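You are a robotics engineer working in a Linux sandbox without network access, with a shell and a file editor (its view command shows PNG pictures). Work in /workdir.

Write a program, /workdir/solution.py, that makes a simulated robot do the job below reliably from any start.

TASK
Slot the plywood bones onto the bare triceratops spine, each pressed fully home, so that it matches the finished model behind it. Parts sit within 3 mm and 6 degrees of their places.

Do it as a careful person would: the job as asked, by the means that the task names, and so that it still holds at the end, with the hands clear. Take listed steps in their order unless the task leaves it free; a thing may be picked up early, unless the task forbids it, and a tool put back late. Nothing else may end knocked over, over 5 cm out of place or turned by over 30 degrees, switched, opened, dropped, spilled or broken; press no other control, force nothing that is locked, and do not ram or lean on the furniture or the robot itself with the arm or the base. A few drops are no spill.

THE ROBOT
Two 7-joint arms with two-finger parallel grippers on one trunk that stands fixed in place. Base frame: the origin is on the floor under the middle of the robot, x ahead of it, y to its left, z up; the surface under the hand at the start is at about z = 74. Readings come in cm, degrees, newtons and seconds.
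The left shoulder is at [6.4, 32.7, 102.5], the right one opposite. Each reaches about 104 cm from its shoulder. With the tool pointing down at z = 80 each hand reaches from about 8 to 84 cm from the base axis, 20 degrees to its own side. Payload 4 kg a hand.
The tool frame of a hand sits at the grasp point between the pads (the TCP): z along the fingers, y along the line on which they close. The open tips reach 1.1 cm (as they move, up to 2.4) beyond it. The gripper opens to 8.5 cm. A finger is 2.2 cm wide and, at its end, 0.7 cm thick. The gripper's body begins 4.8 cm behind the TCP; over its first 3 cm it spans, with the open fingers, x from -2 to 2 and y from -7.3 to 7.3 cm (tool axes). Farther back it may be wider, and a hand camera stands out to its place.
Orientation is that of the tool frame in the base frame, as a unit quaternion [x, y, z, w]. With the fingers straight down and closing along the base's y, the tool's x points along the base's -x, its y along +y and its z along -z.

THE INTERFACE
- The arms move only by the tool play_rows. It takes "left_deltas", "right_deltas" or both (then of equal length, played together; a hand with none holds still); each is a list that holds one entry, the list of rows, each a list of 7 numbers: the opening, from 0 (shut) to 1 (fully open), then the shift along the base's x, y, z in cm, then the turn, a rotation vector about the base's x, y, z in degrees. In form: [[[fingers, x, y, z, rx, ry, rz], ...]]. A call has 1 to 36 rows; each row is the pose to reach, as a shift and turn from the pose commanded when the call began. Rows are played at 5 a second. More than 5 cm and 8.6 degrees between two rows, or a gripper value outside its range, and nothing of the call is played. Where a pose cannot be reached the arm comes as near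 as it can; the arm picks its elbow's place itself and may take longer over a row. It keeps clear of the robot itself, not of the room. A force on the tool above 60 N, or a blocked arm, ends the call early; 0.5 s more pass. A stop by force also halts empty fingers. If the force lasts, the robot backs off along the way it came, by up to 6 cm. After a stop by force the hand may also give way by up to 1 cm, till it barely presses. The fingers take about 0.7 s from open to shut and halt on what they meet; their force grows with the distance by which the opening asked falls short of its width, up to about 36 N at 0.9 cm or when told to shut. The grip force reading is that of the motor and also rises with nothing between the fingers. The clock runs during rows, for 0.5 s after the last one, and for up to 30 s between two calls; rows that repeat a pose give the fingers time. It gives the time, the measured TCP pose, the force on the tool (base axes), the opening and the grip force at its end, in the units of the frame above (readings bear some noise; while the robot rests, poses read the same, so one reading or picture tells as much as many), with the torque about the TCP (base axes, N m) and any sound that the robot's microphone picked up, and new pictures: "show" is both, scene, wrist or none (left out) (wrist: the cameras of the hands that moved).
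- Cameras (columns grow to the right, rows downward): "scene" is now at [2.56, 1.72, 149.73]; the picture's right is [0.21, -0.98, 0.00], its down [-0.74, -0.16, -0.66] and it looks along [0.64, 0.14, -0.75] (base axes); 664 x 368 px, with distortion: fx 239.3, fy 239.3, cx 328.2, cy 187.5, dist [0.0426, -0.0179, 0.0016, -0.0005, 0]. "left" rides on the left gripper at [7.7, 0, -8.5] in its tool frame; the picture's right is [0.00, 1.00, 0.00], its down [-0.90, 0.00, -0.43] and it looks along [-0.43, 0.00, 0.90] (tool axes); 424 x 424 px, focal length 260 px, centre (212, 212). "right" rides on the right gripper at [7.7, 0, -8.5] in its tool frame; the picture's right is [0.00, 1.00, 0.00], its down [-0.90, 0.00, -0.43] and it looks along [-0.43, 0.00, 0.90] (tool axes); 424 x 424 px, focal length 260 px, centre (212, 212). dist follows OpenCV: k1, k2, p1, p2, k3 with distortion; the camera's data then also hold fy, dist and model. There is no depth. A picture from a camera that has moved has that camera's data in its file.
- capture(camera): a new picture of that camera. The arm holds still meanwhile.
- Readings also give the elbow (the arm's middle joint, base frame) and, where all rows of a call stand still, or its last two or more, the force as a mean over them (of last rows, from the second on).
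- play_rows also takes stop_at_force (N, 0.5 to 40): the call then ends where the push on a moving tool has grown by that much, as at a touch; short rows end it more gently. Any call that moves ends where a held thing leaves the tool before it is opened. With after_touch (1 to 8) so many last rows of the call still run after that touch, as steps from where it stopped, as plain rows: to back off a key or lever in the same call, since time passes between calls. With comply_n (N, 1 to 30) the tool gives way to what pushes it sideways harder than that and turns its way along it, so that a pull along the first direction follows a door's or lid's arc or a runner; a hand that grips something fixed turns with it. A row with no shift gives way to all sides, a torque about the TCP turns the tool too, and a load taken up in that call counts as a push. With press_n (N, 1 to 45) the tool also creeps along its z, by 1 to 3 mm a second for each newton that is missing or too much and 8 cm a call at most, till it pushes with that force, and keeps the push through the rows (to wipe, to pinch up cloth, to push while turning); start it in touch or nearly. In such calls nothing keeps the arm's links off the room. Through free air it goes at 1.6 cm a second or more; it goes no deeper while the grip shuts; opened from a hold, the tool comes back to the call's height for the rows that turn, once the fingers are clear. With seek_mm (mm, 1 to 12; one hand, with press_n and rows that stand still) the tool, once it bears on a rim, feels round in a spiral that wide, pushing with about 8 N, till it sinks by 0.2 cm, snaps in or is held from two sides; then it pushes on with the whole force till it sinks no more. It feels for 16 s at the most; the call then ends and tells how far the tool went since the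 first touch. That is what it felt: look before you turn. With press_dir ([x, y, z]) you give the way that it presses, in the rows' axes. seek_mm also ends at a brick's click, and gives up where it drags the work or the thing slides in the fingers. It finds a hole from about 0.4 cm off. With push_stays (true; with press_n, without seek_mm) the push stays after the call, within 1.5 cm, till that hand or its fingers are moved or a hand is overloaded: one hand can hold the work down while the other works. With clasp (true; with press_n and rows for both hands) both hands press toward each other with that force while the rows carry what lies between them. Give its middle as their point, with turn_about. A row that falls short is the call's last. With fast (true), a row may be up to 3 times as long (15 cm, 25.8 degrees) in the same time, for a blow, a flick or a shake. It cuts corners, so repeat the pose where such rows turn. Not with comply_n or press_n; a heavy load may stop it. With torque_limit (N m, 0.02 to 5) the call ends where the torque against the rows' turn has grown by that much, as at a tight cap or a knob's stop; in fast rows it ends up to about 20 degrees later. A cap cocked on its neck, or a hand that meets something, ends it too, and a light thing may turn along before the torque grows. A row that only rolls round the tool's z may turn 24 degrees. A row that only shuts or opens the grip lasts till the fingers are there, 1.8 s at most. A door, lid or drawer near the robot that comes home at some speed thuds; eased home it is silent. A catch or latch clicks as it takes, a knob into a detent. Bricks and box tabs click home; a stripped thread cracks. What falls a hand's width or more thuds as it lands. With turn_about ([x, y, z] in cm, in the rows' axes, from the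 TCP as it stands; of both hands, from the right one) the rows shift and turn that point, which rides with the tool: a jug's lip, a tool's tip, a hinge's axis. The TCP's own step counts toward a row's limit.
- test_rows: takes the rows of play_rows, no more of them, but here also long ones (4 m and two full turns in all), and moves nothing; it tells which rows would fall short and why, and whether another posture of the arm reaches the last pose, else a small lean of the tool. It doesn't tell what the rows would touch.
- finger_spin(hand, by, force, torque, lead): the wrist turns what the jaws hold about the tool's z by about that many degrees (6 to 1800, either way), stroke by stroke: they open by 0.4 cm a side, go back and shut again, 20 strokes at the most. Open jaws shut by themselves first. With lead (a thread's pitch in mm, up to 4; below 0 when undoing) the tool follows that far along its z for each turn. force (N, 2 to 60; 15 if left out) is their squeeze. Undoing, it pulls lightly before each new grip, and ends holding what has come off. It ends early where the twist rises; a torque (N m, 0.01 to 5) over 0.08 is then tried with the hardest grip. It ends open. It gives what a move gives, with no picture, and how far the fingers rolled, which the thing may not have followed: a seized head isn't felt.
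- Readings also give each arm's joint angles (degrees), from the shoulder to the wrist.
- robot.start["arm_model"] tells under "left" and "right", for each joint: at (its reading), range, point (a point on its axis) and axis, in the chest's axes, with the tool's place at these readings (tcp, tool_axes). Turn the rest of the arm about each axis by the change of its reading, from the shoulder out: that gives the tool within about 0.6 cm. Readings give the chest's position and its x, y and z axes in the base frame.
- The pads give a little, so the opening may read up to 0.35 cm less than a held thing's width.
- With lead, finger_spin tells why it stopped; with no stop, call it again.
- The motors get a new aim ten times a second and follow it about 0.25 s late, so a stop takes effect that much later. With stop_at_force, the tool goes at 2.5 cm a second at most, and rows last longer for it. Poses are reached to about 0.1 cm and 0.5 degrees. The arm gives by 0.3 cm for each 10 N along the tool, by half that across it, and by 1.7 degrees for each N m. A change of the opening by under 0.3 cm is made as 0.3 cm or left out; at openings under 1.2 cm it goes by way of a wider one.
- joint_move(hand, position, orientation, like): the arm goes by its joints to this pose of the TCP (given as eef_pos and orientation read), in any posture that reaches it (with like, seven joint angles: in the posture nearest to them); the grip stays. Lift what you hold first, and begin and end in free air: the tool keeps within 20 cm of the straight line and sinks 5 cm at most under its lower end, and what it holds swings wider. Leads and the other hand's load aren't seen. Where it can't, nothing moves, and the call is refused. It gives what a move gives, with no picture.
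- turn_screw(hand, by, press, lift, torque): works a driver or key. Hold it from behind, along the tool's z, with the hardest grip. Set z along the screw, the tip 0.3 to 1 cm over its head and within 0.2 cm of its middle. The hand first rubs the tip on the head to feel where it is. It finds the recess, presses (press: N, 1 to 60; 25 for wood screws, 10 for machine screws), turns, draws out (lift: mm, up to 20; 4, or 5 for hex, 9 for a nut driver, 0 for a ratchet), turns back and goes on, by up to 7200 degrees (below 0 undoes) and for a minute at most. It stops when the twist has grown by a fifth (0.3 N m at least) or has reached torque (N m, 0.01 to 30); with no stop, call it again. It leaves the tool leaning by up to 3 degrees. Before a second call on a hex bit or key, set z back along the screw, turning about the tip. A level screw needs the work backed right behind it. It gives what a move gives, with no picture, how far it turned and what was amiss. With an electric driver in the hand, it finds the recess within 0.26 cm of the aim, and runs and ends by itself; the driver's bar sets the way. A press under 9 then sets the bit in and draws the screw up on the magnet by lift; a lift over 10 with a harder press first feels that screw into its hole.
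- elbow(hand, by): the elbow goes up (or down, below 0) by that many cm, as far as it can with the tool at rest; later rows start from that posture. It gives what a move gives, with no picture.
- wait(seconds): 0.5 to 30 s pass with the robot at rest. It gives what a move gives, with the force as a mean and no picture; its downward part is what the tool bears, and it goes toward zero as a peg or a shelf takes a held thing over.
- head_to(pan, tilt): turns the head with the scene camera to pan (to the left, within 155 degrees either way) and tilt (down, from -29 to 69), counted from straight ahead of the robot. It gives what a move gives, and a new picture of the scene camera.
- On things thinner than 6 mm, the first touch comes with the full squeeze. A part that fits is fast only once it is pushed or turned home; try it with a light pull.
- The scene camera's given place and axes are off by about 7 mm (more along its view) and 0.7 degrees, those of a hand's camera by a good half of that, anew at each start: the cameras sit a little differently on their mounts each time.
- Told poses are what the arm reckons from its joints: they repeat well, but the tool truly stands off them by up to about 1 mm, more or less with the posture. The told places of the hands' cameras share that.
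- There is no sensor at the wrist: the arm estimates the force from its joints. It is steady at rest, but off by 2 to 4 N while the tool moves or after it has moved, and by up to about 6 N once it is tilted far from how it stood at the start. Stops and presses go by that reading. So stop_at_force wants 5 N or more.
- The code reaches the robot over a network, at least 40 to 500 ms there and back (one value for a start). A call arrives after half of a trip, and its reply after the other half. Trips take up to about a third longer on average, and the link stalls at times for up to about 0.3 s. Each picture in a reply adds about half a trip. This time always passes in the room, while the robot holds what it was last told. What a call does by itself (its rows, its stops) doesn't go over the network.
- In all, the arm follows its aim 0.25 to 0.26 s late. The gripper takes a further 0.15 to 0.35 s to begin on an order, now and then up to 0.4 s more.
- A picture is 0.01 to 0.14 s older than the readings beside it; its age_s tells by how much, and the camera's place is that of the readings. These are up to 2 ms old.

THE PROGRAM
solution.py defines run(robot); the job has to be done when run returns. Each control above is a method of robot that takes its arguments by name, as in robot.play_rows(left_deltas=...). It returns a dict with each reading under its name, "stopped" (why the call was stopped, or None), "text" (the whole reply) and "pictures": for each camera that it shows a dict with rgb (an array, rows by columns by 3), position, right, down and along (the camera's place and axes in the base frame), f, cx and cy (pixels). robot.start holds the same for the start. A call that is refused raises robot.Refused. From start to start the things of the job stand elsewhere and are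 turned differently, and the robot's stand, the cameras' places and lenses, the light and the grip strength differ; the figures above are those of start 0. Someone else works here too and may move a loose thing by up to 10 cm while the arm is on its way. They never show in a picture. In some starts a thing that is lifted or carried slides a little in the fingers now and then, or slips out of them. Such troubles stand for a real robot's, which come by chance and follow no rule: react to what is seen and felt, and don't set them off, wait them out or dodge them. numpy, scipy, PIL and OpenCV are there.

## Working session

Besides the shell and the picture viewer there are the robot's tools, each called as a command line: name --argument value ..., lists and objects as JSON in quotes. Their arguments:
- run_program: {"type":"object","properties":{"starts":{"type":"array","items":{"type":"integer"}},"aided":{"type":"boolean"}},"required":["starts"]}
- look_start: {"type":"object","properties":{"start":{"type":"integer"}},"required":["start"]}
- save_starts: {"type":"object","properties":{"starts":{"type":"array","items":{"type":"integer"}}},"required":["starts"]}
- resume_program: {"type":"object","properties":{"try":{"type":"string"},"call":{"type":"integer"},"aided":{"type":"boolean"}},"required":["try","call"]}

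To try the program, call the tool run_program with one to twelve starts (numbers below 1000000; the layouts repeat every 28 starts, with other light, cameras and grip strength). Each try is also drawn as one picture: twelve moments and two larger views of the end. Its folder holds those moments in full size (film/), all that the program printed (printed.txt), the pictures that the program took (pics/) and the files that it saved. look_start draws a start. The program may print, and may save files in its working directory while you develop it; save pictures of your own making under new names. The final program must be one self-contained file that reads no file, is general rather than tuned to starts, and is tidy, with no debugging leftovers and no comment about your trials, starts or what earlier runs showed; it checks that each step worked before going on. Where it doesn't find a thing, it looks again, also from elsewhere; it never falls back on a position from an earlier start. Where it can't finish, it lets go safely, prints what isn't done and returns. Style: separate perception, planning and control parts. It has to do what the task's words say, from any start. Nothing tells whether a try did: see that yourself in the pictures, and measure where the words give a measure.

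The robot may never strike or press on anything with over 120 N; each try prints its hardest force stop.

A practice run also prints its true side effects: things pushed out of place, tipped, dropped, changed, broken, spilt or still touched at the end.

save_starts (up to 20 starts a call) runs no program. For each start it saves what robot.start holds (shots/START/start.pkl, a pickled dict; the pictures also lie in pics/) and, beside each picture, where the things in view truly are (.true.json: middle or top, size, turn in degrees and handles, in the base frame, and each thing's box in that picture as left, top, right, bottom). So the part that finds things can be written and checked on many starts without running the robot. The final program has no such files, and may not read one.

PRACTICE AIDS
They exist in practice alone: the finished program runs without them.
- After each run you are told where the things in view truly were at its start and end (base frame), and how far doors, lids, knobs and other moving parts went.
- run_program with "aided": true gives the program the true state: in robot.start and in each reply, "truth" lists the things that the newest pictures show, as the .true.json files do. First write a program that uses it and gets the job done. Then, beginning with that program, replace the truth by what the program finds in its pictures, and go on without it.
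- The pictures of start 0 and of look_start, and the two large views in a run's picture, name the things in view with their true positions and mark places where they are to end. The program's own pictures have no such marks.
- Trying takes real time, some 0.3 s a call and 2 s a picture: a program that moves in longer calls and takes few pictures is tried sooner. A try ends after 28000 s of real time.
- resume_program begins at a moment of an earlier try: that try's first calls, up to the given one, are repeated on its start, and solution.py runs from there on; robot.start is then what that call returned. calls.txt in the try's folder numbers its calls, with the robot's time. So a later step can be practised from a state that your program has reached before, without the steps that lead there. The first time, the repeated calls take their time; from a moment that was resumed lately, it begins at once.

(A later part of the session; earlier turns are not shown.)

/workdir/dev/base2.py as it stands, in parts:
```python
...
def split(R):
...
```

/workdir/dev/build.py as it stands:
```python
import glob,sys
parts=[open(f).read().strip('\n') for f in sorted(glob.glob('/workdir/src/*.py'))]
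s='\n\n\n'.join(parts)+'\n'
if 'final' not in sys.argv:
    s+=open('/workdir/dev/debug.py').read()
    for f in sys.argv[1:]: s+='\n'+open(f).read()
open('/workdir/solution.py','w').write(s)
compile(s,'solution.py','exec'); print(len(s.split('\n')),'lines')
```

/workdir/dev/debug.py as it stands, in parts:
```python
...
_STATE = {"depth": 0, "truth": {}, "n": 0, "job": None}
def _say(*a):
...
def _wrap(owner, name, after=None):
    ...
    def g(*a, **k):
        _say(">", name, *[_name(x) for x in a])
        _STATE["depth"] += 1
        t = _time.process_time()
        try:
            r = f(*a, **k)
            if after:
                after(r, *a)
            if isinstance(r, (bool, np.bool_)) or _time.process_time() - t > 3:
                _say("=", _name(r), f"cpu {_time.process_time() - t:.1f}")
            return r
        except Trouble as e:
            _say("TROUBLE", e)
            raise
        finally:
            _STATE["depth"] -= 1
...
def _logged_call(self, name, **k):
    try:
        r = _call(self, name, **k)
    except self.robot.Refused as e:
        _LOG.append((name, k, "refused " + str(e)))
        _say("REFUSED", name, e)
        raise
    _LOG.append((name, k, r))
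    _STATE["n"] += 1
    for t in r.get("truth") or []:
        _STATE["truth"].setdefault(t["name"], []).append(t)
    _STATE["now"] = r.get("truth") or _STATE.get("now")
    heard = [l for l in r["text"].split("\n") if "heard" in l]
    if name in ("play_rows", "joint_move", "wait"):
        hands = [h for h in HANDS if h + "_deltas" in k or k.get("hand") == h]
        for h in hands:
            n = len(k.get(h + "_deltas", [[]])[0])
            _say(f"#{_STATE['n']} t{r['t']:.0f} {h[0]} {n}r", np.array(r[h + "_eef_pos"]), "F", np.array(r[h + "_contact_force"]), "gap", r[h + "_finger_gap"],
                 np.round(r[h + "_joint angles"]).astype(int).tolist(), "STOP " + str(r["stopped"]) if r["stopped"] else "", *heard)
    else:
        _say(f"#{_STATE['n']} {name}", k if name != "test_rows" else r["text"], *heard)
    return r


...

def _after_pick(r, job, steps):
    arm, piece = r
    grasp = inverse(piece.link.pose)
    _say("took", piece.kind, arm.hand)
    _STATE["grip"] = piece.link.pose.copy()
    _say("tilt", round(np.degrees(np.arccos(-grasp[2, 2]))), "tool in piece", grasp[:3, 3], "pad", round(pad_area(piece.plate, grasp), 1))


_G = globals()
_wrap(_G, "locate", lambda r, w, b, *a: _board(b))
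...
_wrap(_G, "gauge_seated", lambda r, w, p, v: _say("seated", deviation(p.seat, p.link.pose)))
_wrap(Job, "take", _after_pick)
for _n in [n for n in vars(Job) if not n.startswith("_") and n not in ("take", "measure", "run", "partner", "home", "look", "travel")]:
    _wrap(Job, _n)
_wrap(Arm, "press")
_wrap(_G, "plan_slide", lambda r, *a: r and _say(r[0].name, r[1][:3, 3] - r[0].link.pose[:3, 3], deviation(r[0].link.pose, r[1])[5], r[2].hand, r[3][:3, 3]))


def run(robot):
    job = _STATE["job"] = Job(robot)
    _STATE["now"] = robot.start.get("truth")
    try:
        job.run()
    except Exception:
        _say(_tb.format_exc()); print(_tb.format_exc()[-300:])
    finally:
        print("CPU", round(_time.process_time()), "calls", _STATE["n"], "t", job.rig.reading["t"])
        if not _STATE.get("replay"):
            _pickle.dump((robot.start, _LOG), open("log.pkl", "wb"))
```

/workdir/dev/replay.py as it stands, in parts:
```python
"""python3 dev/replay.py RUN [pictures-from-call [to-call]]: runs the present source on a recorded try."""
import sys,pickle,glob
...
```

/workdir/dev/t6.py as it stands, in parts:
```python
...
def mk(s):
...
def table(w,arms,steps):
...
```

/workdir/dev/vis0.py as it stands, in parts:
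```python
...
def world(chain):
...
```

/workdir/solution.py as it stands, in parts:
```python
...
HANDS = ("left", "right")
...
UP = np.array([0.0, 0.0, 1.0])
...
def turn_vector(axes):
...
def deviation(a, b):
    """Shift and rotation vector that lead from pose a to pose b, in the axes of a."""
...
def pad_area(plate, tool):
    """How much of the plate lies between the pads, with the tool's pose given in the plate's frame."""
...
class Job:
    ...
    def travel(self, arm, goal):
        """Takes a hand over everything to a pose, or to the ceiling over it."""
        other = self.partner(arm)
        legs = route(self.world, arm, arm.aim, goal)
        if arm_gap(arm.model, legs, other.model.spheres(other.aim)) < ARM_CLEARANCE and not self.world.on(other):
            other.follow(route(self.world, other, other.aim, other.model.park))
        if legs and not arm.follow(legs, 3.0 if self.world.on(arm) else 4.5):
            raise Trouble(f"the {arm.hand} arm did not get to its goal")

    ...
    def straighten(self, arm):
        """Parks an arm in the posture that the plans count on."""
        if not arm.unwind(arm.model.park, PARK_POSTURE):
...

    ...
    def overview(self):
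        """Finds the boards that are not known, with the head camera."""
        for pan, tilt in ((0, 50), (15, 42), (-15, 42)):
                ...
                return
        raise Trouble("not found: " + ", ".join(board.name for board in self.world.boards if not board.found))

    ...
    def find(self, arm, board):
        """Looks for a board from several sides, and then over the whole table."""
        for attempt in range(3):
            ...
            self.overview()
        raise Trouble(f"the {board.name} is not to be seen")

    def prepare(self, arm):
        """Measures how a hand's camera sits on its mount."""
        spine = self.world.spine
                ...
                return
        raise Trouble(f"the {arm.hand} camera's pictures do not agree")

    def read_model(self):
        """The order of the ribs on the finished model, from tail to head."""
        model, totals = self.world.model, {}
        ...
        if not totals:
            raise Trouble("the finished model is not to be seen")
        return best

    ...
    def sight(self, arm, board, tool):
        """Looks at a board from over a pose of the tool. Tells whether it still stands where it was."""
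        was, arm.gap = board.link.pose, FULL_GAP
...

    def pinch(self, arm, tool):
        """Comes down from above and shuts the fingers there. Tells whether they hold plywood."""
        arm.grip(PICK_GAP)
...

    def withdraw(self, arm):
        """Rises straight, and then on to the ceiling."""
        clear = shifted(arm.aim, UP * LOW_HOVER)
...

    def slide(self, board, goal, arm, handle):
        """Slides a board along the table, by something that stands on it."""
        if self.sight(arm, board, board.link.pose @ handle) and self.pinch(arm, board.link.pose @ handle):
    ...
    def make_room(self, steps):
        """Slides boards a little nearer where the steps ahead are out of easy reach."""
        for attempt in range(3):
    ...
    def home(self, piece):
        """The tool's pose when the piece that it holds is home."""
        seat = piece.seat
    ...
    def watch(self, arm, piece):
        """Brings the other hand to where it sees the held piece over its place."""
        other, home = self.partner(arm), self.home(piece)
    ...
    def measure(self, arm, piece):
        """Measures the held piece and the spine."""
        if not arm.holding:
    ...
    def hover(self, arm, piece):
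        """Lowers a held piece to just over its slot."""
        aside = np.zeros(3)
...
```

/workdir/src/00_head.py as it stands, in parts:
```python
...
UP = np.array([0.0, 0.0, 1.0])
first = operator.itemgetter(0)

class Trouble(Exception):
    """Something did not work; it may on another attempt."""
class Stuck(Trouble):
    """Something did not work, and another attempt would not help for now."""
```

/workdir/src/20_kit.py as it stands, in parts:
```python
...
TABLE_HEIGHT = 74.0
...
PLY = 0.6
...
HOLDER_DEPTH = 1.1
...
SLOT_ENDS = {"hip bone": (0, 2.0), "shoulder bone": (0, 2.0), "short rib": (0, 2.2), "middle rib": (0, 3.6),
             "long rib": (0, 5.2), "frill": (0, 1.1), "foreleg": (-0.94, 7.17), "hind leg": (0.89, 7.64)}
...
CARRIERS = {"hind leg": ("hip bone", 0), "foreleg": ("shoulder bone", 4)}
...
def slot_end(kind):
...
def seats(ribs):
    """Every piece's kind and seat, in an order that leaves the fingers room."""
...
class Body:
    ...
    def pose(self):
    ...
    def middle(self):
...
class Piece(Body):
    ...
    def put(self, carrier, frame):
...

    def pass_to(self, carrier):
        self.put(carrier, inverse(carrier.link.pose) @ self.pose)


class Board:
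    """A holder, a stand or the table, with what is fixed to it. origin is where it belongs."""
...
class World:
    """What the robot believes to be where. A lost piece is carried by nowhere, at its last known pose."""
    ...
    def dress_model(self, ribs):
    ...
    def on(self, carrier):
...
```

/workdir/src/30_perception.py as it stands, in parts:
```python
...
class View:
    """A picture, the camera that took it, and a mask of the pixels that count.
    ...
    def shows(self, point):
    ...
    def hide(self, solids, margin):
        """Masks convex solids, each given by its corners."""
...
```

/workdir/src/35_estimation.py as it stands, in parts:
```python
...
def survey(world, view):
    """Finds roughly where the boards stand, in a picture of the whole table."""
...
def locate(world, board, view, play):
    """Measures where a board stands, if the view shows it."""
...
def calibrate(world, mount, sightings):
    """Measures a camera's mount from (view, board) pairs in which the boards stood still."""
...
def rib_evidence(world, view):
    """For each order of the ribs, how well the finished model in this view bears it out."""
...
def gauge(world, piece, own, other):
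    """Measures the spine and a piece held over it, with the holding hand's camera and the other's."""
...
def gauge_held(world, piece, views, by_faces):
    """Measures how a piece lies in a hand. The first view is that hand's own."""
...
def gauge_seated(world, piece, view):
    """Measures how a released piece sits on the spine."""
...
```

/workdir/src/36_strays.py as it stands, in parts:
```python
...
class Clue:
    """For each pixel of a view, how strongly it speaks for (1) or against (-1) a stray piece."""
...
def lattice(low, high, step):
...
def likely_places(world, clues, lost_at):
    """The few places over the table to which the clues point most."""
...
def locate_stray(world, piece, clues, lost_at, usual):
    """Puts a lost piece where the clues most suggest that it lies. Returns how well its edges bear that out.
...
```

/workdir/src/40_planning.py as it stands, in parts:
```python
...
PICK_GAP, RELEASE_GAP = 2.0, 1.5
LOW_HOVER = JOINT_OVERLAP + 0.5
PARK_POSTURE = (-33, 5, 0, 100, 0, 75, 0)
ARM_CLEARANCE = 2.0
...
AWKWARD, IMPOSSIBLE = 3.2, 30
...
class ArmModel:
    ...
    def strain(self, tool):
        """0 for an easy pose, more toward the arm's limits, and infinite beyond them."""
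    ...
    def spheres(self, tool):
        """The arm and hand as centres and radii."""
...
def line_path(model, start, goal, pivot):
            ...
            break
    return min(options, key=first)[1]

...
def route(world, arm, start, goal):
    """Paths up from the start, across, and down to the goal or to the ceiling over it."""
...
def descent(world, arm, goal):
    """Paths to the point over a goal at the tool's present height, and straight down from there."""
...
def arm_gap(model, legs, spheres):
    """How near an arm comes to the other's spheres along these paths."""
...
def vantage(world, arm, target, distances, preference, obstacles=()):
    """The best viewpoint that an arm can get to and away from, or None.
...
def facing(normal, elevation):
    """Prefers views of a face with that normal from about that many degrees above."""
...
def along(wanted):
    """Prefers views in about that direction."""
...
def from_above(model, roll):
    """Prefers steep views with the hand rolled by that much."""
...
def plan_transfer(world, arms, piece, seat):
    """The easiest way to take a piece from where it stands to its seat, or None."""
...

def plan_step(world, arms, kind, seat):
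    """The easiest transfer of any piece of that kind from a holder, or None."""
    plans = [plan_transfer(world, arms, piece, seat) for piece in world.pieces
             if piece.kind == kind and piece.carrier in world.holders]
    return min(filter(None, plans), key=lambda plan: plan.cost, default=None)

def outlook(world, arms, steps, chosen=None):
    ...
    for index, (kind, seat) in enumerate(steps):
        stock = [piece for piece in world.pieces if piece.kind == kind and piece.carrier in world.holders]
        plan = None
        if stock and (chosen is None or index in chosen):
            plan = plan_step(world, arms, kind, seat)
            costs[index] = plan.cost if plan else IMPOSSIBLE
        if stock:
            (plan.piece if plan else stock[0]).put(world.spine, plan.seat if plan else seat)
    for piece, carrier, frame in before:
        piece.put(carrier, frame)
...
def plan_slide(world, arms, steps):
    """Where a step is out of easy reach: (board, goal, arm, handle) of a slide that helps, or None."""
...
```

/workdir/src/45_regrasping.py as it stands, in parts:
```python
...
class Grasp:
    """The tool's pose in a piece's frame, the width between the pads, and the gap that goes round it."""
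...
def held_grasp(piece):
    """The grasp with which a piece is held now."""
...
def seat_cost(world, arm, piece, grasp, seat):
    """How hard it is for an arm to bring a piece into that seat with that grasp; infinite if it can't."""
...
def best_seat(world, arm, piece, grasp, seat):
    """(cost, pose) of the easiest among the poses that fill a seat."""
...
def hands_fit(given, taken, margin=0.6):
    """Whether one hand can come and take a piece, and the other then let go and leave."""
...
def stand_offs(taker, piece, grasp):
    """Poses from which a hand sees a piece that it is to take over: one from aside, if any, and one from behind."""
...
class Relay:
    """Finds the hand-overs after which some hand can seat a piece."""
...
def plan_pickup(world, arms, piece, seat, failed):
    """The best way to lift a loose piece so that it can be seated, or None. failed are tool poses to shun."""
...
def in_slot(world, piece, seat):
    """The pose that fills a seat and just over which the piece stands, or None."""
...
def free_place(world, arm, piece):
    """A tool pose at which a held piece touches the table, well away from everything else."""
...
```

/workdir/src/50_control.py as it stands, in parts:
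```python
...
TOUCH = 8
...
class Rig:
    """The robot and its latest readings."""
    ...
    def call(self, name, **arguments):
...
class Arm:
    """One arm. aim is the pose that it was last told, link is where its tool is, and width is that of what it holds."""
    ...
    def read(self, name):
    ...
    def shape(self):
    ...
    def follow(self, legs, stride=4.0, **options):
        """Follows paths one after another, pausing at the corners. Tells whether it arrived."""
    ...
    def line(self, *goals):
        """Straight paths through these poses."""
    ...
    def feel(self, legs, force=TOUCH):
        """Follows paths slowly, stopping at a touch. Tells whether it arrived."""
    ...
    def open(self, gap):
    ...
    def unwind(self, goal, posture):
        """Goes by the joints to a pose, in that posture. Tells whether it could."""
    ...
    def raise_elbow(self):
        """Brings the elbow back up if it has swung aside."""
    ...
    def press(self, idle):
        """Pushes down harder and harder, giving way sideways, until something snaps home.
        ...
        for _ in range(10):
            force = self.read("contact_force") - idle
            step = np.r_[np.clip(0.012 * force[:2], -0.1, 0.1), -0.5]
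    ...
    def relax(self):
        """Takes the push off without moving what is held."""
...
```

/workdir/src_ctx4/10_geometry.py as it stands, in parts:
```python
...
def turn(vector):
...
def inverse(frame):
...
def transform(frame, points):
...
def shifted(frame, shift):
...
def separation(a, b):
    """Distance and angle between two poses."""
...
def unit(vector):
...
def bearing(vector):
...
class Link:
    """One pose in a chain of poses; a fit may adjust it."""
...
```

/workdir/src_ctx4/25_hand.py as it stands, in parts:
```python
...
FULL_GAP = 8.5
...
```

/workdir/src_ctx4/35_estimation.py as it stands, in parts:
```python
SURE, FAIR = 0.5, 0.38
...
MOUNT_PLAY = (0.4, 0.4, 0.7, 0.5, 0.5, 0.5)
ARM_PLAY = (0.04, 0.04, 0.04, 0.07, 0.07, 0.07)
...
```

```bash
cd /workdir && sed -i 's/key=first/key=by_first/g; s/^first = operator/by_first = operator/' src/*.py && cat > src/60_job.py <<'E'
# ======================================================================================
# The job
# ======================================================================================

CUBE = np.array(list(itertools.product((-1, 1), repeat=3)))
ATTEMPTS = 9
LIKELY, PLAUSIBLE = 0.45, 0.25


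class Step:
    """A seat, the piece that is to fill it, and the tool poses at which that could not be picked up."""

    def __init__(self, kind, seat):
        self.kind, self.seat = kind, seat
        self.piece, self.done, self.failed = None, False, []


class Job:
    def __init__(self, robot):
        self.rig, self.world = Rig(robot), World()
        self.arms = [Arm(self.rig, hand) for hand in HANDS]
        self.steps = []

    def partner(self, arm):
        return self.arms[1 - self.arms.index(arm)]

    # ---- getting about

    def travel(self, arm, goal):
        """Takes a hand over everything to a pose, or to the ceiling over it."""
        other = self.partner(arm)
        legs = route(self.world, arm, arm.aim, goal)
        if arm_gap(arm.model, legs, other.model.spheres(other.aim)) < ARM_CLEARANCE and not other.width:
            other.follow(route(self.world, other, other.aim, other.model.park))
        if not arm.follow(legs, 3.0 if arm.width else 4.5):
            raise Trouble(f"the {arm.hand} arm did not get to its goal")
        arm.raise_elbow()

    def park(self, arm):
        self.travel(arm, arm.model.park)

    def straighten(self, arm):
        """Parks an arm in the posture that the plans count on."""
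        if not arm.unwind(arm.model.park, PARK_POSTURE):
            self.park(arm)
            arm.unwind(arm.model.park, PARK_POSTURE)

    def withdraw(self, arm):
        """Rises straight, and then on to the ceiling."""
        clear = shifted(arm.aim, UP * LOW_HOVER)
        arm.follow(arm.line(clear) + route(self.world, arm, clear, clear), 2.0)

    def get_clear(self, arm):
        """Feels a hand's way up to the ceiling, backing off from what it meets."""
        for attempt in range(4):
            if arm.feel(route(self.world, arm, arm.aim, arm.aim)):
                return
            arm.feel(arm.line(arm.aim @ pose((0, 0, -3))), 2 * TOUCH)

    # ---- looking

    def look(self, arm):
        view, other = View(arm.picture(), arm.mount), self.partner(arm)
        own = arm.shape
        view.hide(transform(arm.link.pose, own.corners[:own.seen_by_own_camera]), 4 if arm.calibrated else 14)
        view.hide(transform(other.link.pose, other.shape.corners), 3)
        centres, radii = other.model.spheres(other.link.pose)
        view.hide(centres[:13, None] + 0.8 * radii[:13, None, None] * CUBE, 0)
        return view

    def look_at(self, arm, target, preference, distances):
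        """A view of a point from a viewpoint of that kind, or None."""
        arm.gap = FULL_GAP
        tool = vantage(self.world, arm, target, distances, preference)
        if tool is None:
            return None
        self.travel(arm, tool)
        return self.look(arm)

    def overview(self):
        """Finds the boards that are not known, with the head camera."""
        for pan, tilt in ((0, 50), (15, 42), (-15, 42)):
            picture = self.rig.call("head_to", pan=pan, tilt=tilt)["pictures"]["scene"]
            survey(self.world, View(picture, Link()))
            if all(board.found for board in self.world.boards):
                return
        raise Trouble("not found: " + ", ".join(board.name for board in self.world.boards if not board.found))

    def visit(self, arm, board, preference, distances=(30, 35, 40)):
        """Looks at a board and measures it. Returns the view, or None."""
        view = self.look_at(arm, board.link.pose[:3, 3] + UP * (3 if board in self.world.holders else 7), preference, distances)
        return view if view and locate(self.world, board, view, ARM_PLAY if arm.calibrated else MOUNT_PLAY) else None

    def find(self, arm, board):
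        """Looks for a board from several sides, and then over the whole table."""
        board.not_at = []
        for attempt in range(5):
            if attempt:
                for each in self.arms:
                    self.park(each)
                board.found = False
                board.not_at.append(board.link.pose)
                self.overview()
            if any(self.visit(arm, board, from_above(arm.model, roll), (34, 40)) for roll in (-60, 60)):
                return
        raise Trouble(f"the {board.name} is not to be seen")

    def prepare(self, arm):
        """Measures how a hand's camera sits on its mount."""
        spine = self.world.spine
        for attempt in range(3):
            holder = min(self.world.holders, key=lambda board: np.linalg.norm(board.link.pose[:3, 3] - arm.model.shoulder))
            sightings = []
            for board, roll in ((holder, -70), (holder, 70), (spine, 20), (spine, None)):
                preference = facing(spine.link.pose[:3, 1], 40) if roll is None else from_above(arm.model, roll)
                view = self.visit(arm, board, preference)
                if view:
                    sightings.append((view, board))
                elif roll is not None:
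                    self.find(arm, board)
            if len(sightings) >= 3 and calibrate(self.world, arm.mount, sightings):
                arm.calibrated = True
                return
        raise Trouble(f"the {arm.hand} camera's pictures do not agree")

    def read_model(self):
        """The order of the ribs on the finished model, from tail to head."""
        model, totals = self.world.model, {}
        for arm, elevation in itertools.product(self.arms[::-1], (24, 36)):
            view = self.visit(arm, model, facing(model.link.pose[:3, 1], elevation), (30, 36, 42, 50))
            if view:
                for ribs, evidence in rib_evidence(self.world, view).items():
                    totals[ribs] = totals.get(ribs, 0) + evidence
                best, second = sorted(totals, key=totals.get)[:-3:-1]
                self.world.dress_model(best)
                if totals[best] - totals[second] > 12:
                    return best
        if not totals:
            model.found = False
            model.not_at.append(model.link.pose)
            raise Trouble("the finished model is not to be seen")
        return best

    # ---- taking a piece from its holder

    def sight(self, arm, board, tool):
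        """Looks at a board from over a pose of the tool. Tells whether it still stands where it was."""
        was, arm.gap = board.link.pose, FULL_GAP
        self.travel(arm, shifted(tool, UP * 12))
        if not locate(self.world, board, self.look(arm), ARM_PLAY):
            self.find(arm, board)
        distance, angle = separation(was, board.link.pose)
        return distance < 1 and angle < 4

    def pinch(self, arm, tool):
        """Comes down from above and shuts the fingers there. Tells whether they hold plywood."""
        arm.open(PICK_GAP)
        if arm.feel(descent(self.world, arm, tool)) and arm.grasp():
            return True
        arm.open(PICK_GAP)
        self.withdraw(arm)
        return False

    def slide(self, board, goal, arm, handle):
        """Slides a board along the table, by something that stands on it."""
        if self.sight(arm, board, board.link.pose @ handle) and self.pinch(arm, board.link.pose @ handle):
            arm.feel(arm.line(shifted(goal @ handle, UP * 0.1)), 25)
            arm.relax()
            arm.open(PICK_GAP)
            board.link.pose, origin = arm.tool @ inverse(handle), board.origin
            self.withdraw(arm)
            self.sight(arm, board, arm.aim @ pose((0, 0, 9)))
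            board.origin = origin

    def make_room(self):
        """Slides boards a little nearer where the steps ahead are out of easy reach."""
        for attempt in range(3):
            slide = plan_slide(self.world, self.arms, [(step.kind, step.seat) for step in self.steps if not step.piece])
            if slide is None:
                return
            self.slide(*slide)

    def take(self, step):
        for attempt in range(4):
            plan = plan_step(self.world, self.arms, step.kind, step.seat)
            if plan is None or plan.cost > 2 * AWKWARD:
                self.make_room()
                plan = plan_step(self.world, self.arms, step.kind, step.seat)
            if plan is None:
                step.piece = stock(self.world, step.kind)[0]
                return step.piece.pass_to(self.world.table)
            arm, piece = plan.arm, plan.piece
            if self.sight(arm, piece.carrier, piece.pose @ plan.grasp):
                break
        else:
            raise Trouble("its holder does not stay in one place")
        step.piece = piece
        if not self.pinch(arm, piece.pose @ plan.grasp):
            piece.pass_to(self.world.nowhere)
            raise Trouble("the fingers did not find it in its holder")
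        piece.put(arm, inverse(plan.grasp))
        piece.seat = plan.seat
        arm.follow(arm.line(shifted(arm.aim, UP * (HOLDER_DEPTH + 0.4))), 0.8)

    # ---- getting back a piece that is loose

    def observe(self, piece, target, preference, distances):
        """A list with a clue to a lost piece, if either hand can get such a view of the target."""
        for arm in sorted(self.arms, key=lambda arm: np.linalg.norm(target - arm.model.shoulder)):
            self.park(self.partner(arm))
            view = self.look_at(arm, target, preference, distances)
            if view:
                for board in [*self.world.holders, self.world.spine]:
                    if np.linalg.norm((board.link.pose[:3, 3] - target)[:2]) < 22 and view.shows(board.link.pose[:3, 3]):
                        locate(self.world, board, view, ARM_PLAY)
                view.slack.pose = np.eye(4)
                return [Clue(self.world, view, piece)]
        return []

    def examine(self, step, clues, place, lost_at):
        """Adds views of a place from more and more sides. Tells whether they show the lost piece."""
        piece, heading = step.piece, bearing(place)
        usual = [self.world.spine.link.pose @ step.seat, piece.first_place.pose]
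        for sides in ((-55, 55), (0, 140), (-140, None)):
            for side in sides:
                preference = (facing(unit(piece.pose[:3, 1] * (1, 1, 0)), 40) if side is None
                              else along(turn(UP * (heading + side)) @ turn((0, 55, 0))[:, 0]))
                clues += self.observe(piece, place, preference, (27, 31, 36))
            rating = locate_stray(self.world, piece, clues, lost_at, usual)
            if rating > LIKELY and sum(clue.view.shows(piece.middle) for clue in clues) > 2:
                return True
            if rating > PLAUSIBLE:
                place = piece.middle
            elif sides[0] == 0:
                break
        return rating > FAIR

    def search(self, step):
        """Looks for a lost piece under where it was last, and then all over the table."""
        piece, was = step.piece, step.piece.pose
        lost_at, clues, examined = np.r_[piece.middle[:2], TABLE_HEIGHT + 3], [], []
        spots = lattice((38, -45, TABLE_HEIGHT), (90, 45, TABLE_HEIGHT), 30).reshape(-1, 3)
        for spot in [lost_at] + sorted(spots, key=lambda spot: np.linalg.norm(spot - lost_at)):
            clues += self.observe(piece, spot, along(-UP), (42, 36))
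            places = itertools.chain(likely_places(self.world, clues, lost_at) if clues else [], [lost_at])
            place = next((place for place in places if all(np.linalg.norm((place - old)[:2]) > 7 for old in examined)), None)
            if place is not None:
                examined.append(place)
                if self.examine(step, clues, place, lost_at):
                    return piece.pass_to(self.world.table)
        piece.link.pose = was
        raise Stuck("it is lost")

    def pick_up(self, step):
        """Takes hold of a loose piece, and lifts it clear unless it stands in its slot."""
        piece = step.piece
        plan = plan_pickup(self.world, self.arms, piece, step.seat, step.failed)
        if plan is None:
            raise Stuck("it lies where the fingers cannot get at it")
        arm, outside, slot = plan.arm, shifted(plan.tool, plan.entry), in_slot(self.world, piece, step.seat)
        step.failed.append(plan.tool)
        self.park(self.partner(arm))
        self.travel(arm, outside)
        arm.open(plan.grasp.gap)
        if arm.feel(descent(self.world, arm, outside)) and arm.feel(arm.line(plan.tool)) and arm.grasp(plan.grasp.width):
            piece.put(arm, inverse(plan.grasp.tool))
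            piece.seat, freed = slot, shifted(plan.tool, plan.leave)
            if self.can_seat(piece) or arm.feel(arm.line(freed) + route(self.world, arm, freed, freed), 1.5 * TOUCH):
                step.failed.pop()
                return
            arm.feel(arm.line(*[freed] * bool(arm.aim[2, 3] > freed[2, 3]), plan.tool), 2 * TOUCH)
        piece.pass_to(self.world.nowhere)
        arm.open(plan.grasp.gap)
        if arm.aim[2, 3] < outside[2, 3]:
            arm.feel(arm.line(outside), 2 * TOUCH)
        raise Trouble("it could not be picked up")

    def set_down(self, piece):
        """Lays a held piece on the table."""
        arm = piece.carrier
        tool = free_place(self.world, arm, piece)
        self.travel(arm, tool)
        arm.feel(descent(self.world, arm, tool))
        arm.open(min(arm.width + 4, FULL_GAP))
        piece.pass_to(self.world.nowhere)
        self.get_clear(arm)

    # ---- changing the grasp

    def can_seat(self, piece):
        return piece.seat is not None and seat_cost(self.world, piece.carrier, piece, held_grasp(piece), piece.seat) < np.inf

    def hand_over(self, piece, grasp, frame):
        """Brings a held piece to a pose, where the other hand takes it with that grasp."""
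        giver, taker = piece.carrier, self.partner(piece.carrier)
        self.park(taker)
        self.travel(giver, frame @ inverse(piece.link.pose))
        taker.open(grasp.gap)
        views = [self.look(giver)]
        for tool in stand_offs(taker, piece, grasp):
            self.travel(taker, tool)
            views.append(self.look(taker))
        if not gauge_held(self.world, piece, views, held_grasp(piece).width == PLY):
            self.park(taker)
            self.set_down(piece)
            raise Trouble("it is not to be seen how it lies in the hand")
        held, tool = held_grasp(piece), piece.pose @ grasp.tool
        if not hands_fit(held, grasp, 0.25) or taker.model.strain(tool) == np.inf:
            return
        leaver = taker
        if taker.follow(taker.line(tool @ pose((0, 0, -5.5))), 2.0) and taker.feel(taker.line(tool)) and taker.grasp(grasp.width):
            leaver, piece.seat = giver, None
            piece.put(taker, inverse(grasp.tool))
        leaver.open((held if leaver is giver else grasp).gap)
        leaver.follow(leaver.line(leaver.aim @ pose((0, 0, -6)), leaver.aim @ pose((0, 0, -STAND_OFF))), 1.5)
        self.park(leaver)
        if leaver is taker:
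            raise Trouble("the other hand could not take it over")

    def regrasp(self, step):
        """Passes a piece from hand to hand until it is held in a way that suits its seat."""
        piece = step.piece
        relay = Relay(self.world, self.arms, piece, step.seat)
        for attempt in range(5):
            cost, grasp, frame = relay.plan(piece.carrier, held_grasp(piece))
            if grasp is None:
                break
            self.hand_over(piece, grasp, frame)
        cost, piece.seat = best_seat(self.world, piece.carrier, piece, held_grasp(piece), step.seat)
        if cost == np.inf:
            self.set_down(piece)
            raise Trouble("it cannot be seated the way it is held")

    # ---- putting it on the spine

    def carrier_of(self, kind):
        """The mounted bone that a leg of that kind hangs on, or None."""
        return next((bone for bone in self.world.on(self.world.spine) if bone.kind == CARRIERS[kind][0]), None)

    def home(self, piece):
        """The tool's pose when the piece that it holds is home."""
        seat = piece.seat
        if piece.kind in CARRIERS:
            bone = self.carrier_of(piece.kind)
            seat = bone.link.pose @ inverse(bone.seat) @ seat
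        return self.world.spine.link.pose @ seat @ inverse(piece.link.pose)

    def watch(self, arm, piece):
        """Brings the other hand to where it sees the held piece over its place."""
        other, home = self.partner(arm), self.home(piece)
        seated = home @ piece.link.pose
        target = transform(seated, slot_end(piece.kind)) + UP * 2.5
        obstacles = [arm.model.spheres(tool) for tool in (arm.aim, home)]
        other.gap = FULL_GAP
        for preference, distances in ((facing(seated[:3, 1], 28), (26, 31, 36)), (anywhere, (30, 38, 46))):
            tool = vantage(self.world, other, target, distances, preference, obstacles)
            if tool is not None:
                return self.travel(other, tool)
        raise Trouble("there is no view of its place")

    def measure(self, arm, piece):
        """Measures the held piece and the spine."""
        other = self.partner(arm)
        views = self.look(arm), self.look(other)
        if gauge(self.world, piece, *views):
            return
        if not any(locate(self.world, self.world.spine, view, ARM_PLAY) for view in views[::-1]):
            self.park(arm)
            self.find(other, self.world.spine)
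        elif gauge(self.world, piece, *views):
            return
        raise Trouble("it and its place are not both to be seen")

    def hover(self, arm, piece):
        """Lowers a held piece to just over its slot."""
        aside = np.zeros(3)
        if piece.kind in CARRIERS:
            aside = -0.6 * np.sign(SLOT_ENDS[piece.kind][0]) * self.world.spine.link.pose[:3, 0]
        for attempt in range(4):
            was = self.home(piece)
            self.travel(arm, shifted(was, aside))
            self.watch(arm, piece)
            self.measure(arm, piece)
            if not self.can_seat(piece):
                raise Trouble("the grasp does not suit its seat")
            if separation(was, self.home(piece))[0] < 2:
                break
        if not arm.feel(descent(self.world, arm, shifted(self.home(piece), aside + UP * LOW_HOVER))):
            raise Trouble("it met something on its way down")

    def insert(self, arm, piece):
        """Feeds a piece from over its slot into it and presses it home."""
        for attempt in range(4):
            for look in range(3):
                was = self.home(piece)
                self.measure(arm, piece)
                if separation(was, self.home(piece))[0] < 0.35:
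                    break
                arm.feel(arm.line(shifted(self.home(piece), UP * LOW_HOVER)))
            home, idle = self.home(piece), arm.read("contact_force")
            arm.follow(descent(self.world, arm, home), 0.3, stop_at_force=TOUCH)
            if arm.tool[2, 3] - home[2, 3] < 0.5:
                arm.press(idle)
                return arm.relax()
            arm.follow(arm.line(shifted(arm.tool, UP * (home[2, 3] + LOW_HOVER - arm.tool[2, 3]))), 0.8)
        raise Trouble("it does not go into its slot")

    def release(self, arm, piece):
        """Lets go of a piece that has been pressed in, and checks that it sits home."""
        arm.open(RELEASE_GAP)
        piece.put(self.world.spine, piece.seat)
        self.withdraw(arm)
        seen = gauge_seated(self.world, piece, self.look(self.partner(arm)))
        if not seen or np.any(np.array(separation(piece.link.pose, piece.seat)) > (0.2, 4)):
            piece.pass_to(self.world.nowhere)
            raise Trouble("it is not seen to be home")

    # ---- the whole

    def advance(self, step):
        """Carries a step on from wherever its piece is."""
        if step.piece is None:
            self.take(step)
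        piece = step.piece
        if piece.carrier is self.world.nowhere:
            self.search(step)
        if piece.carrier is self.world.table:
            self.pick_up(step)
        if not self.can_seat(piece):
            self.regrasp(step)
        if in_slot(self.world, piece, step.seat) is None:
            self.hover(piece.carrier, piece)
        else:
            self.watch(piece.carrier, piece)
        self.insert(piece.carrier, piece)
        self.release(piece.carrier, piece)
        step.done = True

    def recover(self):
        """After trouble: notes what the hands no longer hold, and gets them clear of things."""
        for arm in self.arms:
            arm.aim = arm.link.pose = arm.tool
            if not (arm.holding and self.world.on(arm)):
                for piece in self.world.on(arm):
                    piece.pass_to(self.world.nowhere)
                if arm.gap == 0:
                    arm.open(max(arm.width, PLY) + PICK_GAP - PLY)
        for arm in self.arms:
            self.get_clear(arm)

    def persist(self, name, action, attempts):
        """Tries an action again and again. Tells whether it worked."""
        for attempt in range(attempts):
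            try:
                if attempt:
                    self.recover()
                action()
                return True
            except Trouble as trouble:
                print(f"{name}: {trouble}")
                if isinstance(trouble, Stuck):
                    break
        return False

    def get_ready(self):
        for arm in self.arms:
            self.straighten(arm)
        self.overview()
        for arm in self.arms:
            if not arm.calibrated:
                self.prepare(arm)
        self.steps = [Step(kind, seat) for kind, seat in seats(self.read_model())]
        self.make_room()

    def empty_hands(self):
        self.recover()
        for arm in self.arms:
            for piece in self.world.on(arm):
                self.set_down(piece)
        for arm in self.arms:
            self.straighten(arm)

    def run(self):
        if not self.persist("getting ready", self.get_ready, 4):
            print("Not done: no piece has been put on the spine.")
        for step in self.steps * 3:
            if not step.done and (step.kind not in CARRIERS or self.carrier_of(step.kind)):
                if not self.persist(step.kind, functools.partial(self.advance, step), ATTEMPTS):
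                    self.persist("letting go", self.empty_hands, 3)
        self.persist("parking", lambda: [self.park(arm) for arm in self.arms], 3)
        for step in self.steps:
            if not step.done:
                print(f"Not done: a {step.kind} is not on the spine.")


def run(robot):
    Job(robot).run()
E
python3 - <<'E'
def sub(path, old, new, count=1):
    s=open(path).read()
    assert s.count(old)>=1, (path, old)
    open(path,'w').write(s.replace(old,new) if count==0 else s.replace(old,new,count))
sub('src/40_planning.py','''def plan_step(world, arms, kind, seat):
    """The easiest transfer of any piece of that kind from a holder, or None."""
    plans = [plan_transfer(world, arms, piece, seat) for piece in world.pieces
             if piece.kind == kind and piece.carrier in world.holders]
''','''def stock(world, kind):
    return [piece for piece in world.pieces if piece.kind == kind and piece.carrier in world.holders]


def plan_step(world, arms, kind, seat):
    """The easiest transfer of any piece of that kind from a holder, or None."""
    plans = [plan_transfer(world, arms, piece, seat) for piece in stock(world, kind)]
''')
sub('src/40_planning.py','''        stock = [piece for piece in world.pieces if piece.kind == kind and piece.carrier in world.holders]
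        plan = None
        if stock and (chosen is None or index in chosen):
            plan = plan_step(world, arms, kind, seat)
            costs[index] = plan.cost if plan else IMPOSSIBLE
        if stock:
            (plan.piece if plan else stock[0]).put(world.spine, plan.seat if plan else seat)
''','''        plan = None
        if chosen is None or index in chosen:
            plan = plan_step(world, arms, kind, seat)
            costs[index] = plan.cost if plan else IMPOSSIBLE
        (plan.piece if plan else stock(world, kind)[0]).put(world.spine, plan.seat if plan else seat)
''')
sub('src/20_kit.py','''    def pass_to(self, carrier):
        self.put(carrier, inverse(carrier.link.pose) @ self.pose)
''','''    def pass_to(self, carrier):
        """Leaves the piece where it is, with another carrier and no plan for its seat."""
        self.put(carrier, inverse(carrier.link.pose) @ self.pose)
        self.seat = None
''')
E
cat dev/replay.py; cat dev/t6.py
```

```text
"""python3 dev/replay.py RUN [pictures-from-call [to-call]]: runs the present source on a recorded try."""
import sys,pickle,glob
exec(open('/workdir/dev/load.py').read())
exec(compile(open('/workdir/dev/debug.py').read(),'debug','exec'))
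class Done(BaseException): pass
class Fake:
    class Refused(Exception): pass
        s.start,s.log=pickle.load(open(path+'/log.pkl','rb')); s.i=0
    def __getattr__(s,name):
        def f(**k):
            if s.i>=len(s.log) or s.i>=STOP: raise Done()
            n,kk,r=s.log[s.i]; s.i+=1
            if n!=name or set(k)!=set(kk): print('DIVERGED at',s.i,n,name,set(k),set(kk)); raise Done()
            if isinstance(r,str): raise s.Refused(r)
            return r
        return f
path=glob.glob(f'/workdir/runs/{sys.argv[1]}*')[0]
FROM=int(sys.argv[2]) if len(sys.argv)>2 else 10**9; STOP=int(sys.argv[3]) if len(sys.argv)>3 else 10**9
IMS=[]
def hook(scenes,ratings):
    if _STATE['n']>=FROM:
        for v,b in scenes:
            im=overlay(v,b); cv2.putText(im,f"#{_STATE['n']} {max(ratings):.2f}",(10,50),0,1.6,(0,0,255),3); IMS.append(im)
_STATE['hook']=hook; _STATE['replay']=True
if __name__=='__main__':
    try: run(Fake(path))
    except Done: pass
    if IMS: montage(IMS[:12],2 if len(IMS)<5 else 3,scale=.7 if len(IMS)<5 else .5)
exec(open('dev/load.py').read())
from truth import layout
class A: pass
def mk(s):
    st=pickle.load(open(f'shots/{s}/start.pkl','rb')); L=layout(s); w=World()
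    for b,n in zip(w.boards,('bones','legs','spine')): b.origin=b.link.pose=pose((*L[n][0],74),yaw=L[n][1]); b.found=True
    w.model.link.pose=pose((max(90,L['spine'][0][0]+26),L['spine'][0][1],83),yaw=-115); w.model.found=True
    w.table_top=np.array([(30,-52),(110,-52),(110,55),(30,55)],np.float32); arms=[]
    for h in HANDS: a=A(); a.hand=h; a.model=ArmModel(st,h); arms.append(a)
    return w,arms
def table(w,arms,steps):
    before=[(p,p.carrier,p.link.pose) for p in w.pieces]; out=[]
    for kind,seat in steps:
        T=plan_step(w,arms,kind,seat)
        if not T: out.append('  ---NONE--- '); next(p for p in w.pieces if p.kind==kind and p.carrier is not w.spine).put(w.spine,seat); continue
        out.append(f"{T.arm.hand[0]}{np.degrees(np.arccos(-T.grasp[2,2])):3.0f} {T.cost:3.1f} {pad_area(T.piece.plate,T.grasp):3.1f}|")
        T.piece.put(w.spine,T.seat)
    for p,c,f in before: p.put(c,f)
    return ' '.join(out)
if __name__=='__main__':
  for s in (list(map(int,sys.argv[1:])) or range(28)):
    w,arms=mk(s); t=time.time(); steps=seats(['middle rib','long rib','short rib'])
    print(f'{s:2d}',table(w,arms,steps),round(time.time()-t,1))
    for i in range(3):
        t=time.time(); sl=plan_slide(w,arms,steps)
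        if not sl: break
        b,g,a,h=sl; print('   slide',b.name,g[:2,3]-b.origin[:2,3],round(deviation(b.origin,g)[5]),a.hand,h[:3,3],round(np.degrees(np.arccos(-h[2,2]))),round(time.time()-t,1))
        b.link.pose=g; print('  ',table(w,arms,steps))
```

```bash
cd /workdir && python3 - <<'E'
s=open('dev/debug.py').read()
a=s.index('def _after_pick'); b=s.index('_G = globals()')
s=s[:a]+'''def _after_pick(r, job, step):
    piece = step.piece
    if piece.carrier in job.arms:
        grasp = inverse(piece.link.pose)
        _STATE["grip"] = piece.link.pose.copy()
        _say("holds", piece.kind, piece.carrier.hand, "tilt", round(np.degrees(np.arccos(-grasp[2, 2]))), "tool in piece", grasp[:3, 3], "pad", round(pad_area(piece.plate, grasp), 1))


def _true(piece):
    true = [t for t in _STATE.get("now") or [] if t["name"].endswith(piece.kind)]
    if not true:
        return "no truth"
    t = min(true, key=lambda t: np.linalg.norm(piece.middle - t["centre"]))
    return f"ERR {piece.middle - t['centre']} tilt {np.degrees(np.arccos(piece.pose[2, 2])):.0f}/{t.get('tilt')}"


def _grasp(g):
    return f"{'face' if g.width == PLY else 'edge'} w{g.width:.1f} wk{g.weakness:.1f} at {g.tool[:3, 3]} fwd {g.tool[:3, 2]}"


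def _after_held(r, world, piece, views, by_faces):
    _say("in hand", deviation(_STATE["grip"], piece.link.pose), _true(piece))
    _STATE["grip"] = piece.link.pose.copy()


'''+s[b:]
s=s.replace('''_wrap(Job, "take", _after_pick)
for _n in [n for n in vars(Job) if not n.startswith("_") and n not in ("take", "measure", "run", "partner", "home", "look", "travel")]:
    _wrap(Job, _n)
''','''_wrap(Job, "take", _after_pick)
_wrap(Job, "pick_up", _after_pick)
_wrap(Job, "hand_over", lambda r, job, piece, *a: _STATE.update(grip=piece.link.pose.copy()))
_wrap(_G, "gauge_held", _after_held)
_wrap(_G, "locate_stray", lambda r, w, p, *a: _say(f"stray {r:.2f}", p.middle, "normal", p.pose[:3, 1], _true(p)))
_wrap(_G, "plan_pickup", lambda r, *a: r and _say(r.arm.hand, f"cost {r.cost:.1f}", _grasp(r.grasp), "dir", r.tool[:3, 2], "in", r.entry, "out", r.leave))
_relay_plan = Relay.plan


def _logged_plan(self, arm, held, *a, **k):
    r = _relay_plan(self, arm, held, *a, **k)
    if not a:
        _say(f"relay {r[0]:.1f}", r[1] and _grasp(r[1]), *[(r[2] @ g.tool)[:3, 2] for g in (held, r[1]) if r[1]])
    return r


Relay.plan = _logged_plan
for _n in [n for n in vars(Job) if not n.startswith("_") and n not in ("take", "pick_up", "hand_over", "measure", "run", "partner", "home", "look", "travel",
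                                                                    "park", "can_seat", "carrier_of", "look_at", "persist", "advance")]:
    _wrap(Job, _n)
''')
s=s.replace('''if name in ("play_rows", "joint_move", "wait"):''','''if name in ("play_rows", "joint_move", "wait", "elbow"):''')
s=s.replace('''    except self.robot.Refused as e:''','''    except Trouble as e:''')
s=s.replace('''_say(f"#{_STATE['n']} t{r['t']:.0f} {h[0]} {n}r"''','''_say(f"#{_STATE['n']} t{r['t']:.0f} {h[0]} {n}r" + name * (n == 0)''')
s=s.replace('''        print("CPU"''','''        print("done", sum(s.done for s in job.steps), "CPU"''')
s=s.replace('''def run(robot):
''','''def print(*a, _print=print, **k):
    if not _STATE.get("replay"):
        _say("PRINT", *a)
    _print(*a, **k)


def run(robot):
''')
open('dev/debug.py','w').write(s)
E
cat > dev/d2.py <<'E'
# practice only: lets pieces go on the way, to practise getting them back
DROP_CHANCE = 0.3
_play, _take = Arm.play, Job.take


def _dropping_take(self, step):
    if "rng" not in _STATE:
        _STATE["rng"] = np.random.default_rng(int(self.rig.reading["t"] * 1000))
    rng = _STATE["rng"]
    _STATE["fuse"] = None
    _take(self, step)
    if rng.random() < DROP_CHANCE:
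        _STATE["fuse"] = int(rng.choice([rng.integers(1, 9), rng.integers(1, 30)]))


def _dropping_play(self, poses, **options):
    if self.width and _STATE.get("fuse") is not None:
        if _STATE["fuse"] < len(poses[:30]) and not options:
            cut, _STATE["fuse"] = _STATE["fuse"], None
            poses = (poses + poses[-1:] * 3)[:cut + 3]
            rows = [np.r_[0.2 * (i >= cut), t[:3, 3] - self.aim[:3, 3], turn_vector(t[:3, :3] @ self.aim[:3, :3].T)].tolist() for i, t in enumerate(poses)]
            _say("DROP")
            self.rig.call("play_rows", **{self.hand + "_deltas": [rows + rows[-1:] * 2]})
            self.aim = self.link.pose = self.tool
            return _play(self, [self.aim] * 3)
        _STATE["fuse"] = max(_STATE["fuse"] - len(poses), 0)
    return _play(self, poses, **options)


Job.take, Arm.play = _dropping_take, _dropping_play
E
export OMP_NUM_THREADS=1 OPENBLAS_NUM_THREADS=1
python3 dev/build.py dev/d2.py && python3 -m pyflakes solution.py 2>&1 | head; sed -i 's/for h in HANDS: a=A(); a.hand=h;/for h in HANDS: a=A(); a.shape=hand_shape(8.5); a.hand=h;/' dev/v8.py dev/t6.py; python3 dev/v8.py 0 1 2 3 6 43
cat > dev/t9.py <<'E'
exec(open('dev/t6.py').read().split("if __name__")[0])
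from multiprocessing import Pool
def one(s):
    w,arms=mk(s); steps=seats(['middle rib','long rib','short rib']); rng=np.random.default_rng(0)
    for i in range(3):
        sl=plan_slide(w,arms,steps)
        if not sl: break
        sl[0].link.pose=sl[1]
    out=f'{s:2d}'
    for kind,seat in steps:
        T=plan_step(w,arms,kind,seat)
        c=seat_cost(w,T.arm,T.piece,Grasp(T.grasp),T.seat)
        bad=sum(seat_cost(w,T.arm,T.piece,Grasp(pose((rng.normal()*.12,0,rng.normal()*.12))@T.grasp),T.seat)==np.inf for _ in range(10))
        out+=f' {c:4.1f}/{bad}'
        T.piece.put(w.spine,T.seat)
    return out
if __name__=='__main__':
    with Pool(2) as P:
        for o in P.imap(one,range(28)): print(o)
E
cd /workdir && PYTHONPATH=dev python3 dev/t9.py
```

```text
2662 lines
python3.13: No module named pyflakes
 0 hip bone        2s l 7.6 edge w2.8 wk0.4 lean 3 in 3 out [0. 0. 0.] > face w0.6 wk0.0 seat 5.5
 1 hind leg        4s r 5.1 face w0.6 wk0.0 lean 3 in 2 out [0. 0. 0.] > face w0.6 wk0.0 > face w0.6 wk0.0 seat 1.7
 2 hind leg        3s r 3.0 face w0.6 wk0.2 lean 27 in 3 out [1. 0. 1.] seat 2.4
 3 middle rib      4s l 6.0 edge w5.5 wk0.2 lean 21 in 3 out [-1.  0.  1.] > face w0.6 wk0.0 seat 4.0
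 6 hind leg        3s r 2.3 edge w4.7 wk0.3 lean 2 in 2 out [0. 1. 1.] > face w0.6 wk0.0 seat 0.4
43 hip bone        4s NONE exit 0.2Traceback (most recent call last):
  File "/workdir/dev/t9.py", line 1, in <module>
    exec(open('dev/t6.py').read().split("if __name__")[0])
    ~~~~^^^^^^^^^^^^^^^^^^^^^^^^^^^^^^^^^^^^^^^^^^^^^^^^^^
  File "<string>", line 1, in <module>
  File "<string>", line 3, in <module>
  File "/workdir/src/00_head.py", line 10, in <module>
    import cv2
ModuleNotFoundError: No module named 'cv2'
```

```bash
cd /workdir && export OMP_NUM_THREADS=1 OPENBLAS_NUM_THREADS=1 && time python3 dev/t9.py
```

```text
 0  0.3/0  0.1/0  2.1/0  0.7/0  0.0/0  0.1/0  0.2/0  0.1/0  0.3/0  0.0/0
 1  0.1/0  0.2/0  0.2/0  0.2/0  0.0/0  0.0/0  0.2/0  0.1/0  0.3/0  0.1/0
 2  0.5/0  0.1/0  0.2/0  0.4/0  0.0/0  0.0/0  0.3/0  0.1/0  0.3/0  0.0/0
 3  0.1/0  1.2/0  0.2/0  0.2/0  0.0/0  0.0/0  0.2/0  0.1/0  0.6/0  0.4/0
 4  0.1/0  0.3/0  0.2/0  0.2/0  0.6/0  0.3/0  0.5/0  0.8/0  0.6/0  1.7/0
 5  0.1/0  0.1/0  0.2/0  0.2/0  0.0/0  0.0/0  0.2/0  0.1/0  0.3/0  0.0/0
 6  0.1/0  0.1/0  1.3/0  0.5/0  0.0/0  0.0/0  0.2/0  0.1/0  0.3/0  0.0/0
 7  0.1/0  0.4/0  0.2/0  0.2/0  0.4/0  0.7/0  0.2/0  0.2/0  0.4/0  0.4/0
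 8  0.1/0  0.1/0  0.2/0  0.3/0  0.0/0  0.0/0  0.2/0  0.1/0  0.3/0  0.0/0
 9  0.1/0  0.6/0  2.6/0  1.4/0  0.3/0  0.0/0  0.2/0  0.2/0  0.4/0  0.4/0
10  0.5/0  0.4/0  1.6/0  1.3/1  0.0/0  0.0/0  0.5/0  0.3/0  0.4/0  0.1/0
11  0.1/0  0.1/0  0.6/0  1.5/1  0.1/0  0.0/0  0.2/0  0.1/0  0.3/0  0.0/0
12  0.1/0  0.1/0  0.2/0  0.2/0  0.0/0  0.0/0  0.2/0  0.1/0  0.3/0  0.0/0
13  0.1/0  0.4/0  1.0/0  0.6/0  0.0/0  0.0/0  0.2/0  0.2/0  0.4/0  0.3/0
14  0.2/0  1.0/0  1.0/0  0.4/0  0.3/0  0.0/0  0.3/0  0.5/0  0.7/0  1.2/0
15  0.1/0  1.1/0  0.2/0  0.2/0  0.0/0  0.0/0  0.2/0  0.3/0  0.7/0  0.1/0
16  0.8/0  0.1/0  0.2/0  0.2/0  0.0/0  0.0/0  2.0/0  1.3/0  0.6/0  0.0/0
17  0.1/0  0.1/0  0.3/0  0.3/0  0.0/0  0.0/0  0.2/0  0.1/0  0.3/0  0.1/0
18  0.7/0  0.4/0  0.2/0  0.2/0  0.0/0  0.0/0  0.5/0  0.5/0  0.5/0  0.0/0
19  0.6/0  0.6/0  2.1/0  1.7/2  0.0/0  0.0/0  0.5/0  0.5/0  0.6/0  0.4/0
20  0.1/0  0.4/0  2.2/0  0.8/1  0.0/0  0.0/0  0.2/0  0.2/0  0.4/0  0.4/0
21  0.8/0  0.1/0  0.2/0  0.2/0  0.0/0  0.3/0  0.5/0  0.3/0  0.4/0  0.0/0
22  0.1/0  0.1/0  0.8/0  0.5/0  0.0/0  0.0/0  0.2/0  0.1/0  0.3/0  0.0/0
23  0.2/0  0.4/0  0.2/0  0.2/0  0.5/0  1.8/0  0.3/0  0.5/0  0.4/0  0.1/0
24  0.5/0  0.1/0  0.2/0  0.2/0  0.0/0  0.0/0  0.2/0  0.1/0  0.3/0  0.0/0
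25  0.1/0  0.1/0  0.2/0  0.2/0  0.0/0  0.0/0  0.2/0  0.1/0  0.3/0  0.0/0
26  0.6/0  0.1/0  1.8/0  1.9/0  0.0/0  0.0/0  0.4/0  0.2/0  0.3/0  0.0/0
27  0.1/0  0.4/0  0.2/0  0.2/0  1.5/0  1.6/0  0.2/0  0.1/0  0.4/0  0.4/0
real	1m24.757s
user	2m33.893s
sys	0m0.910s
```

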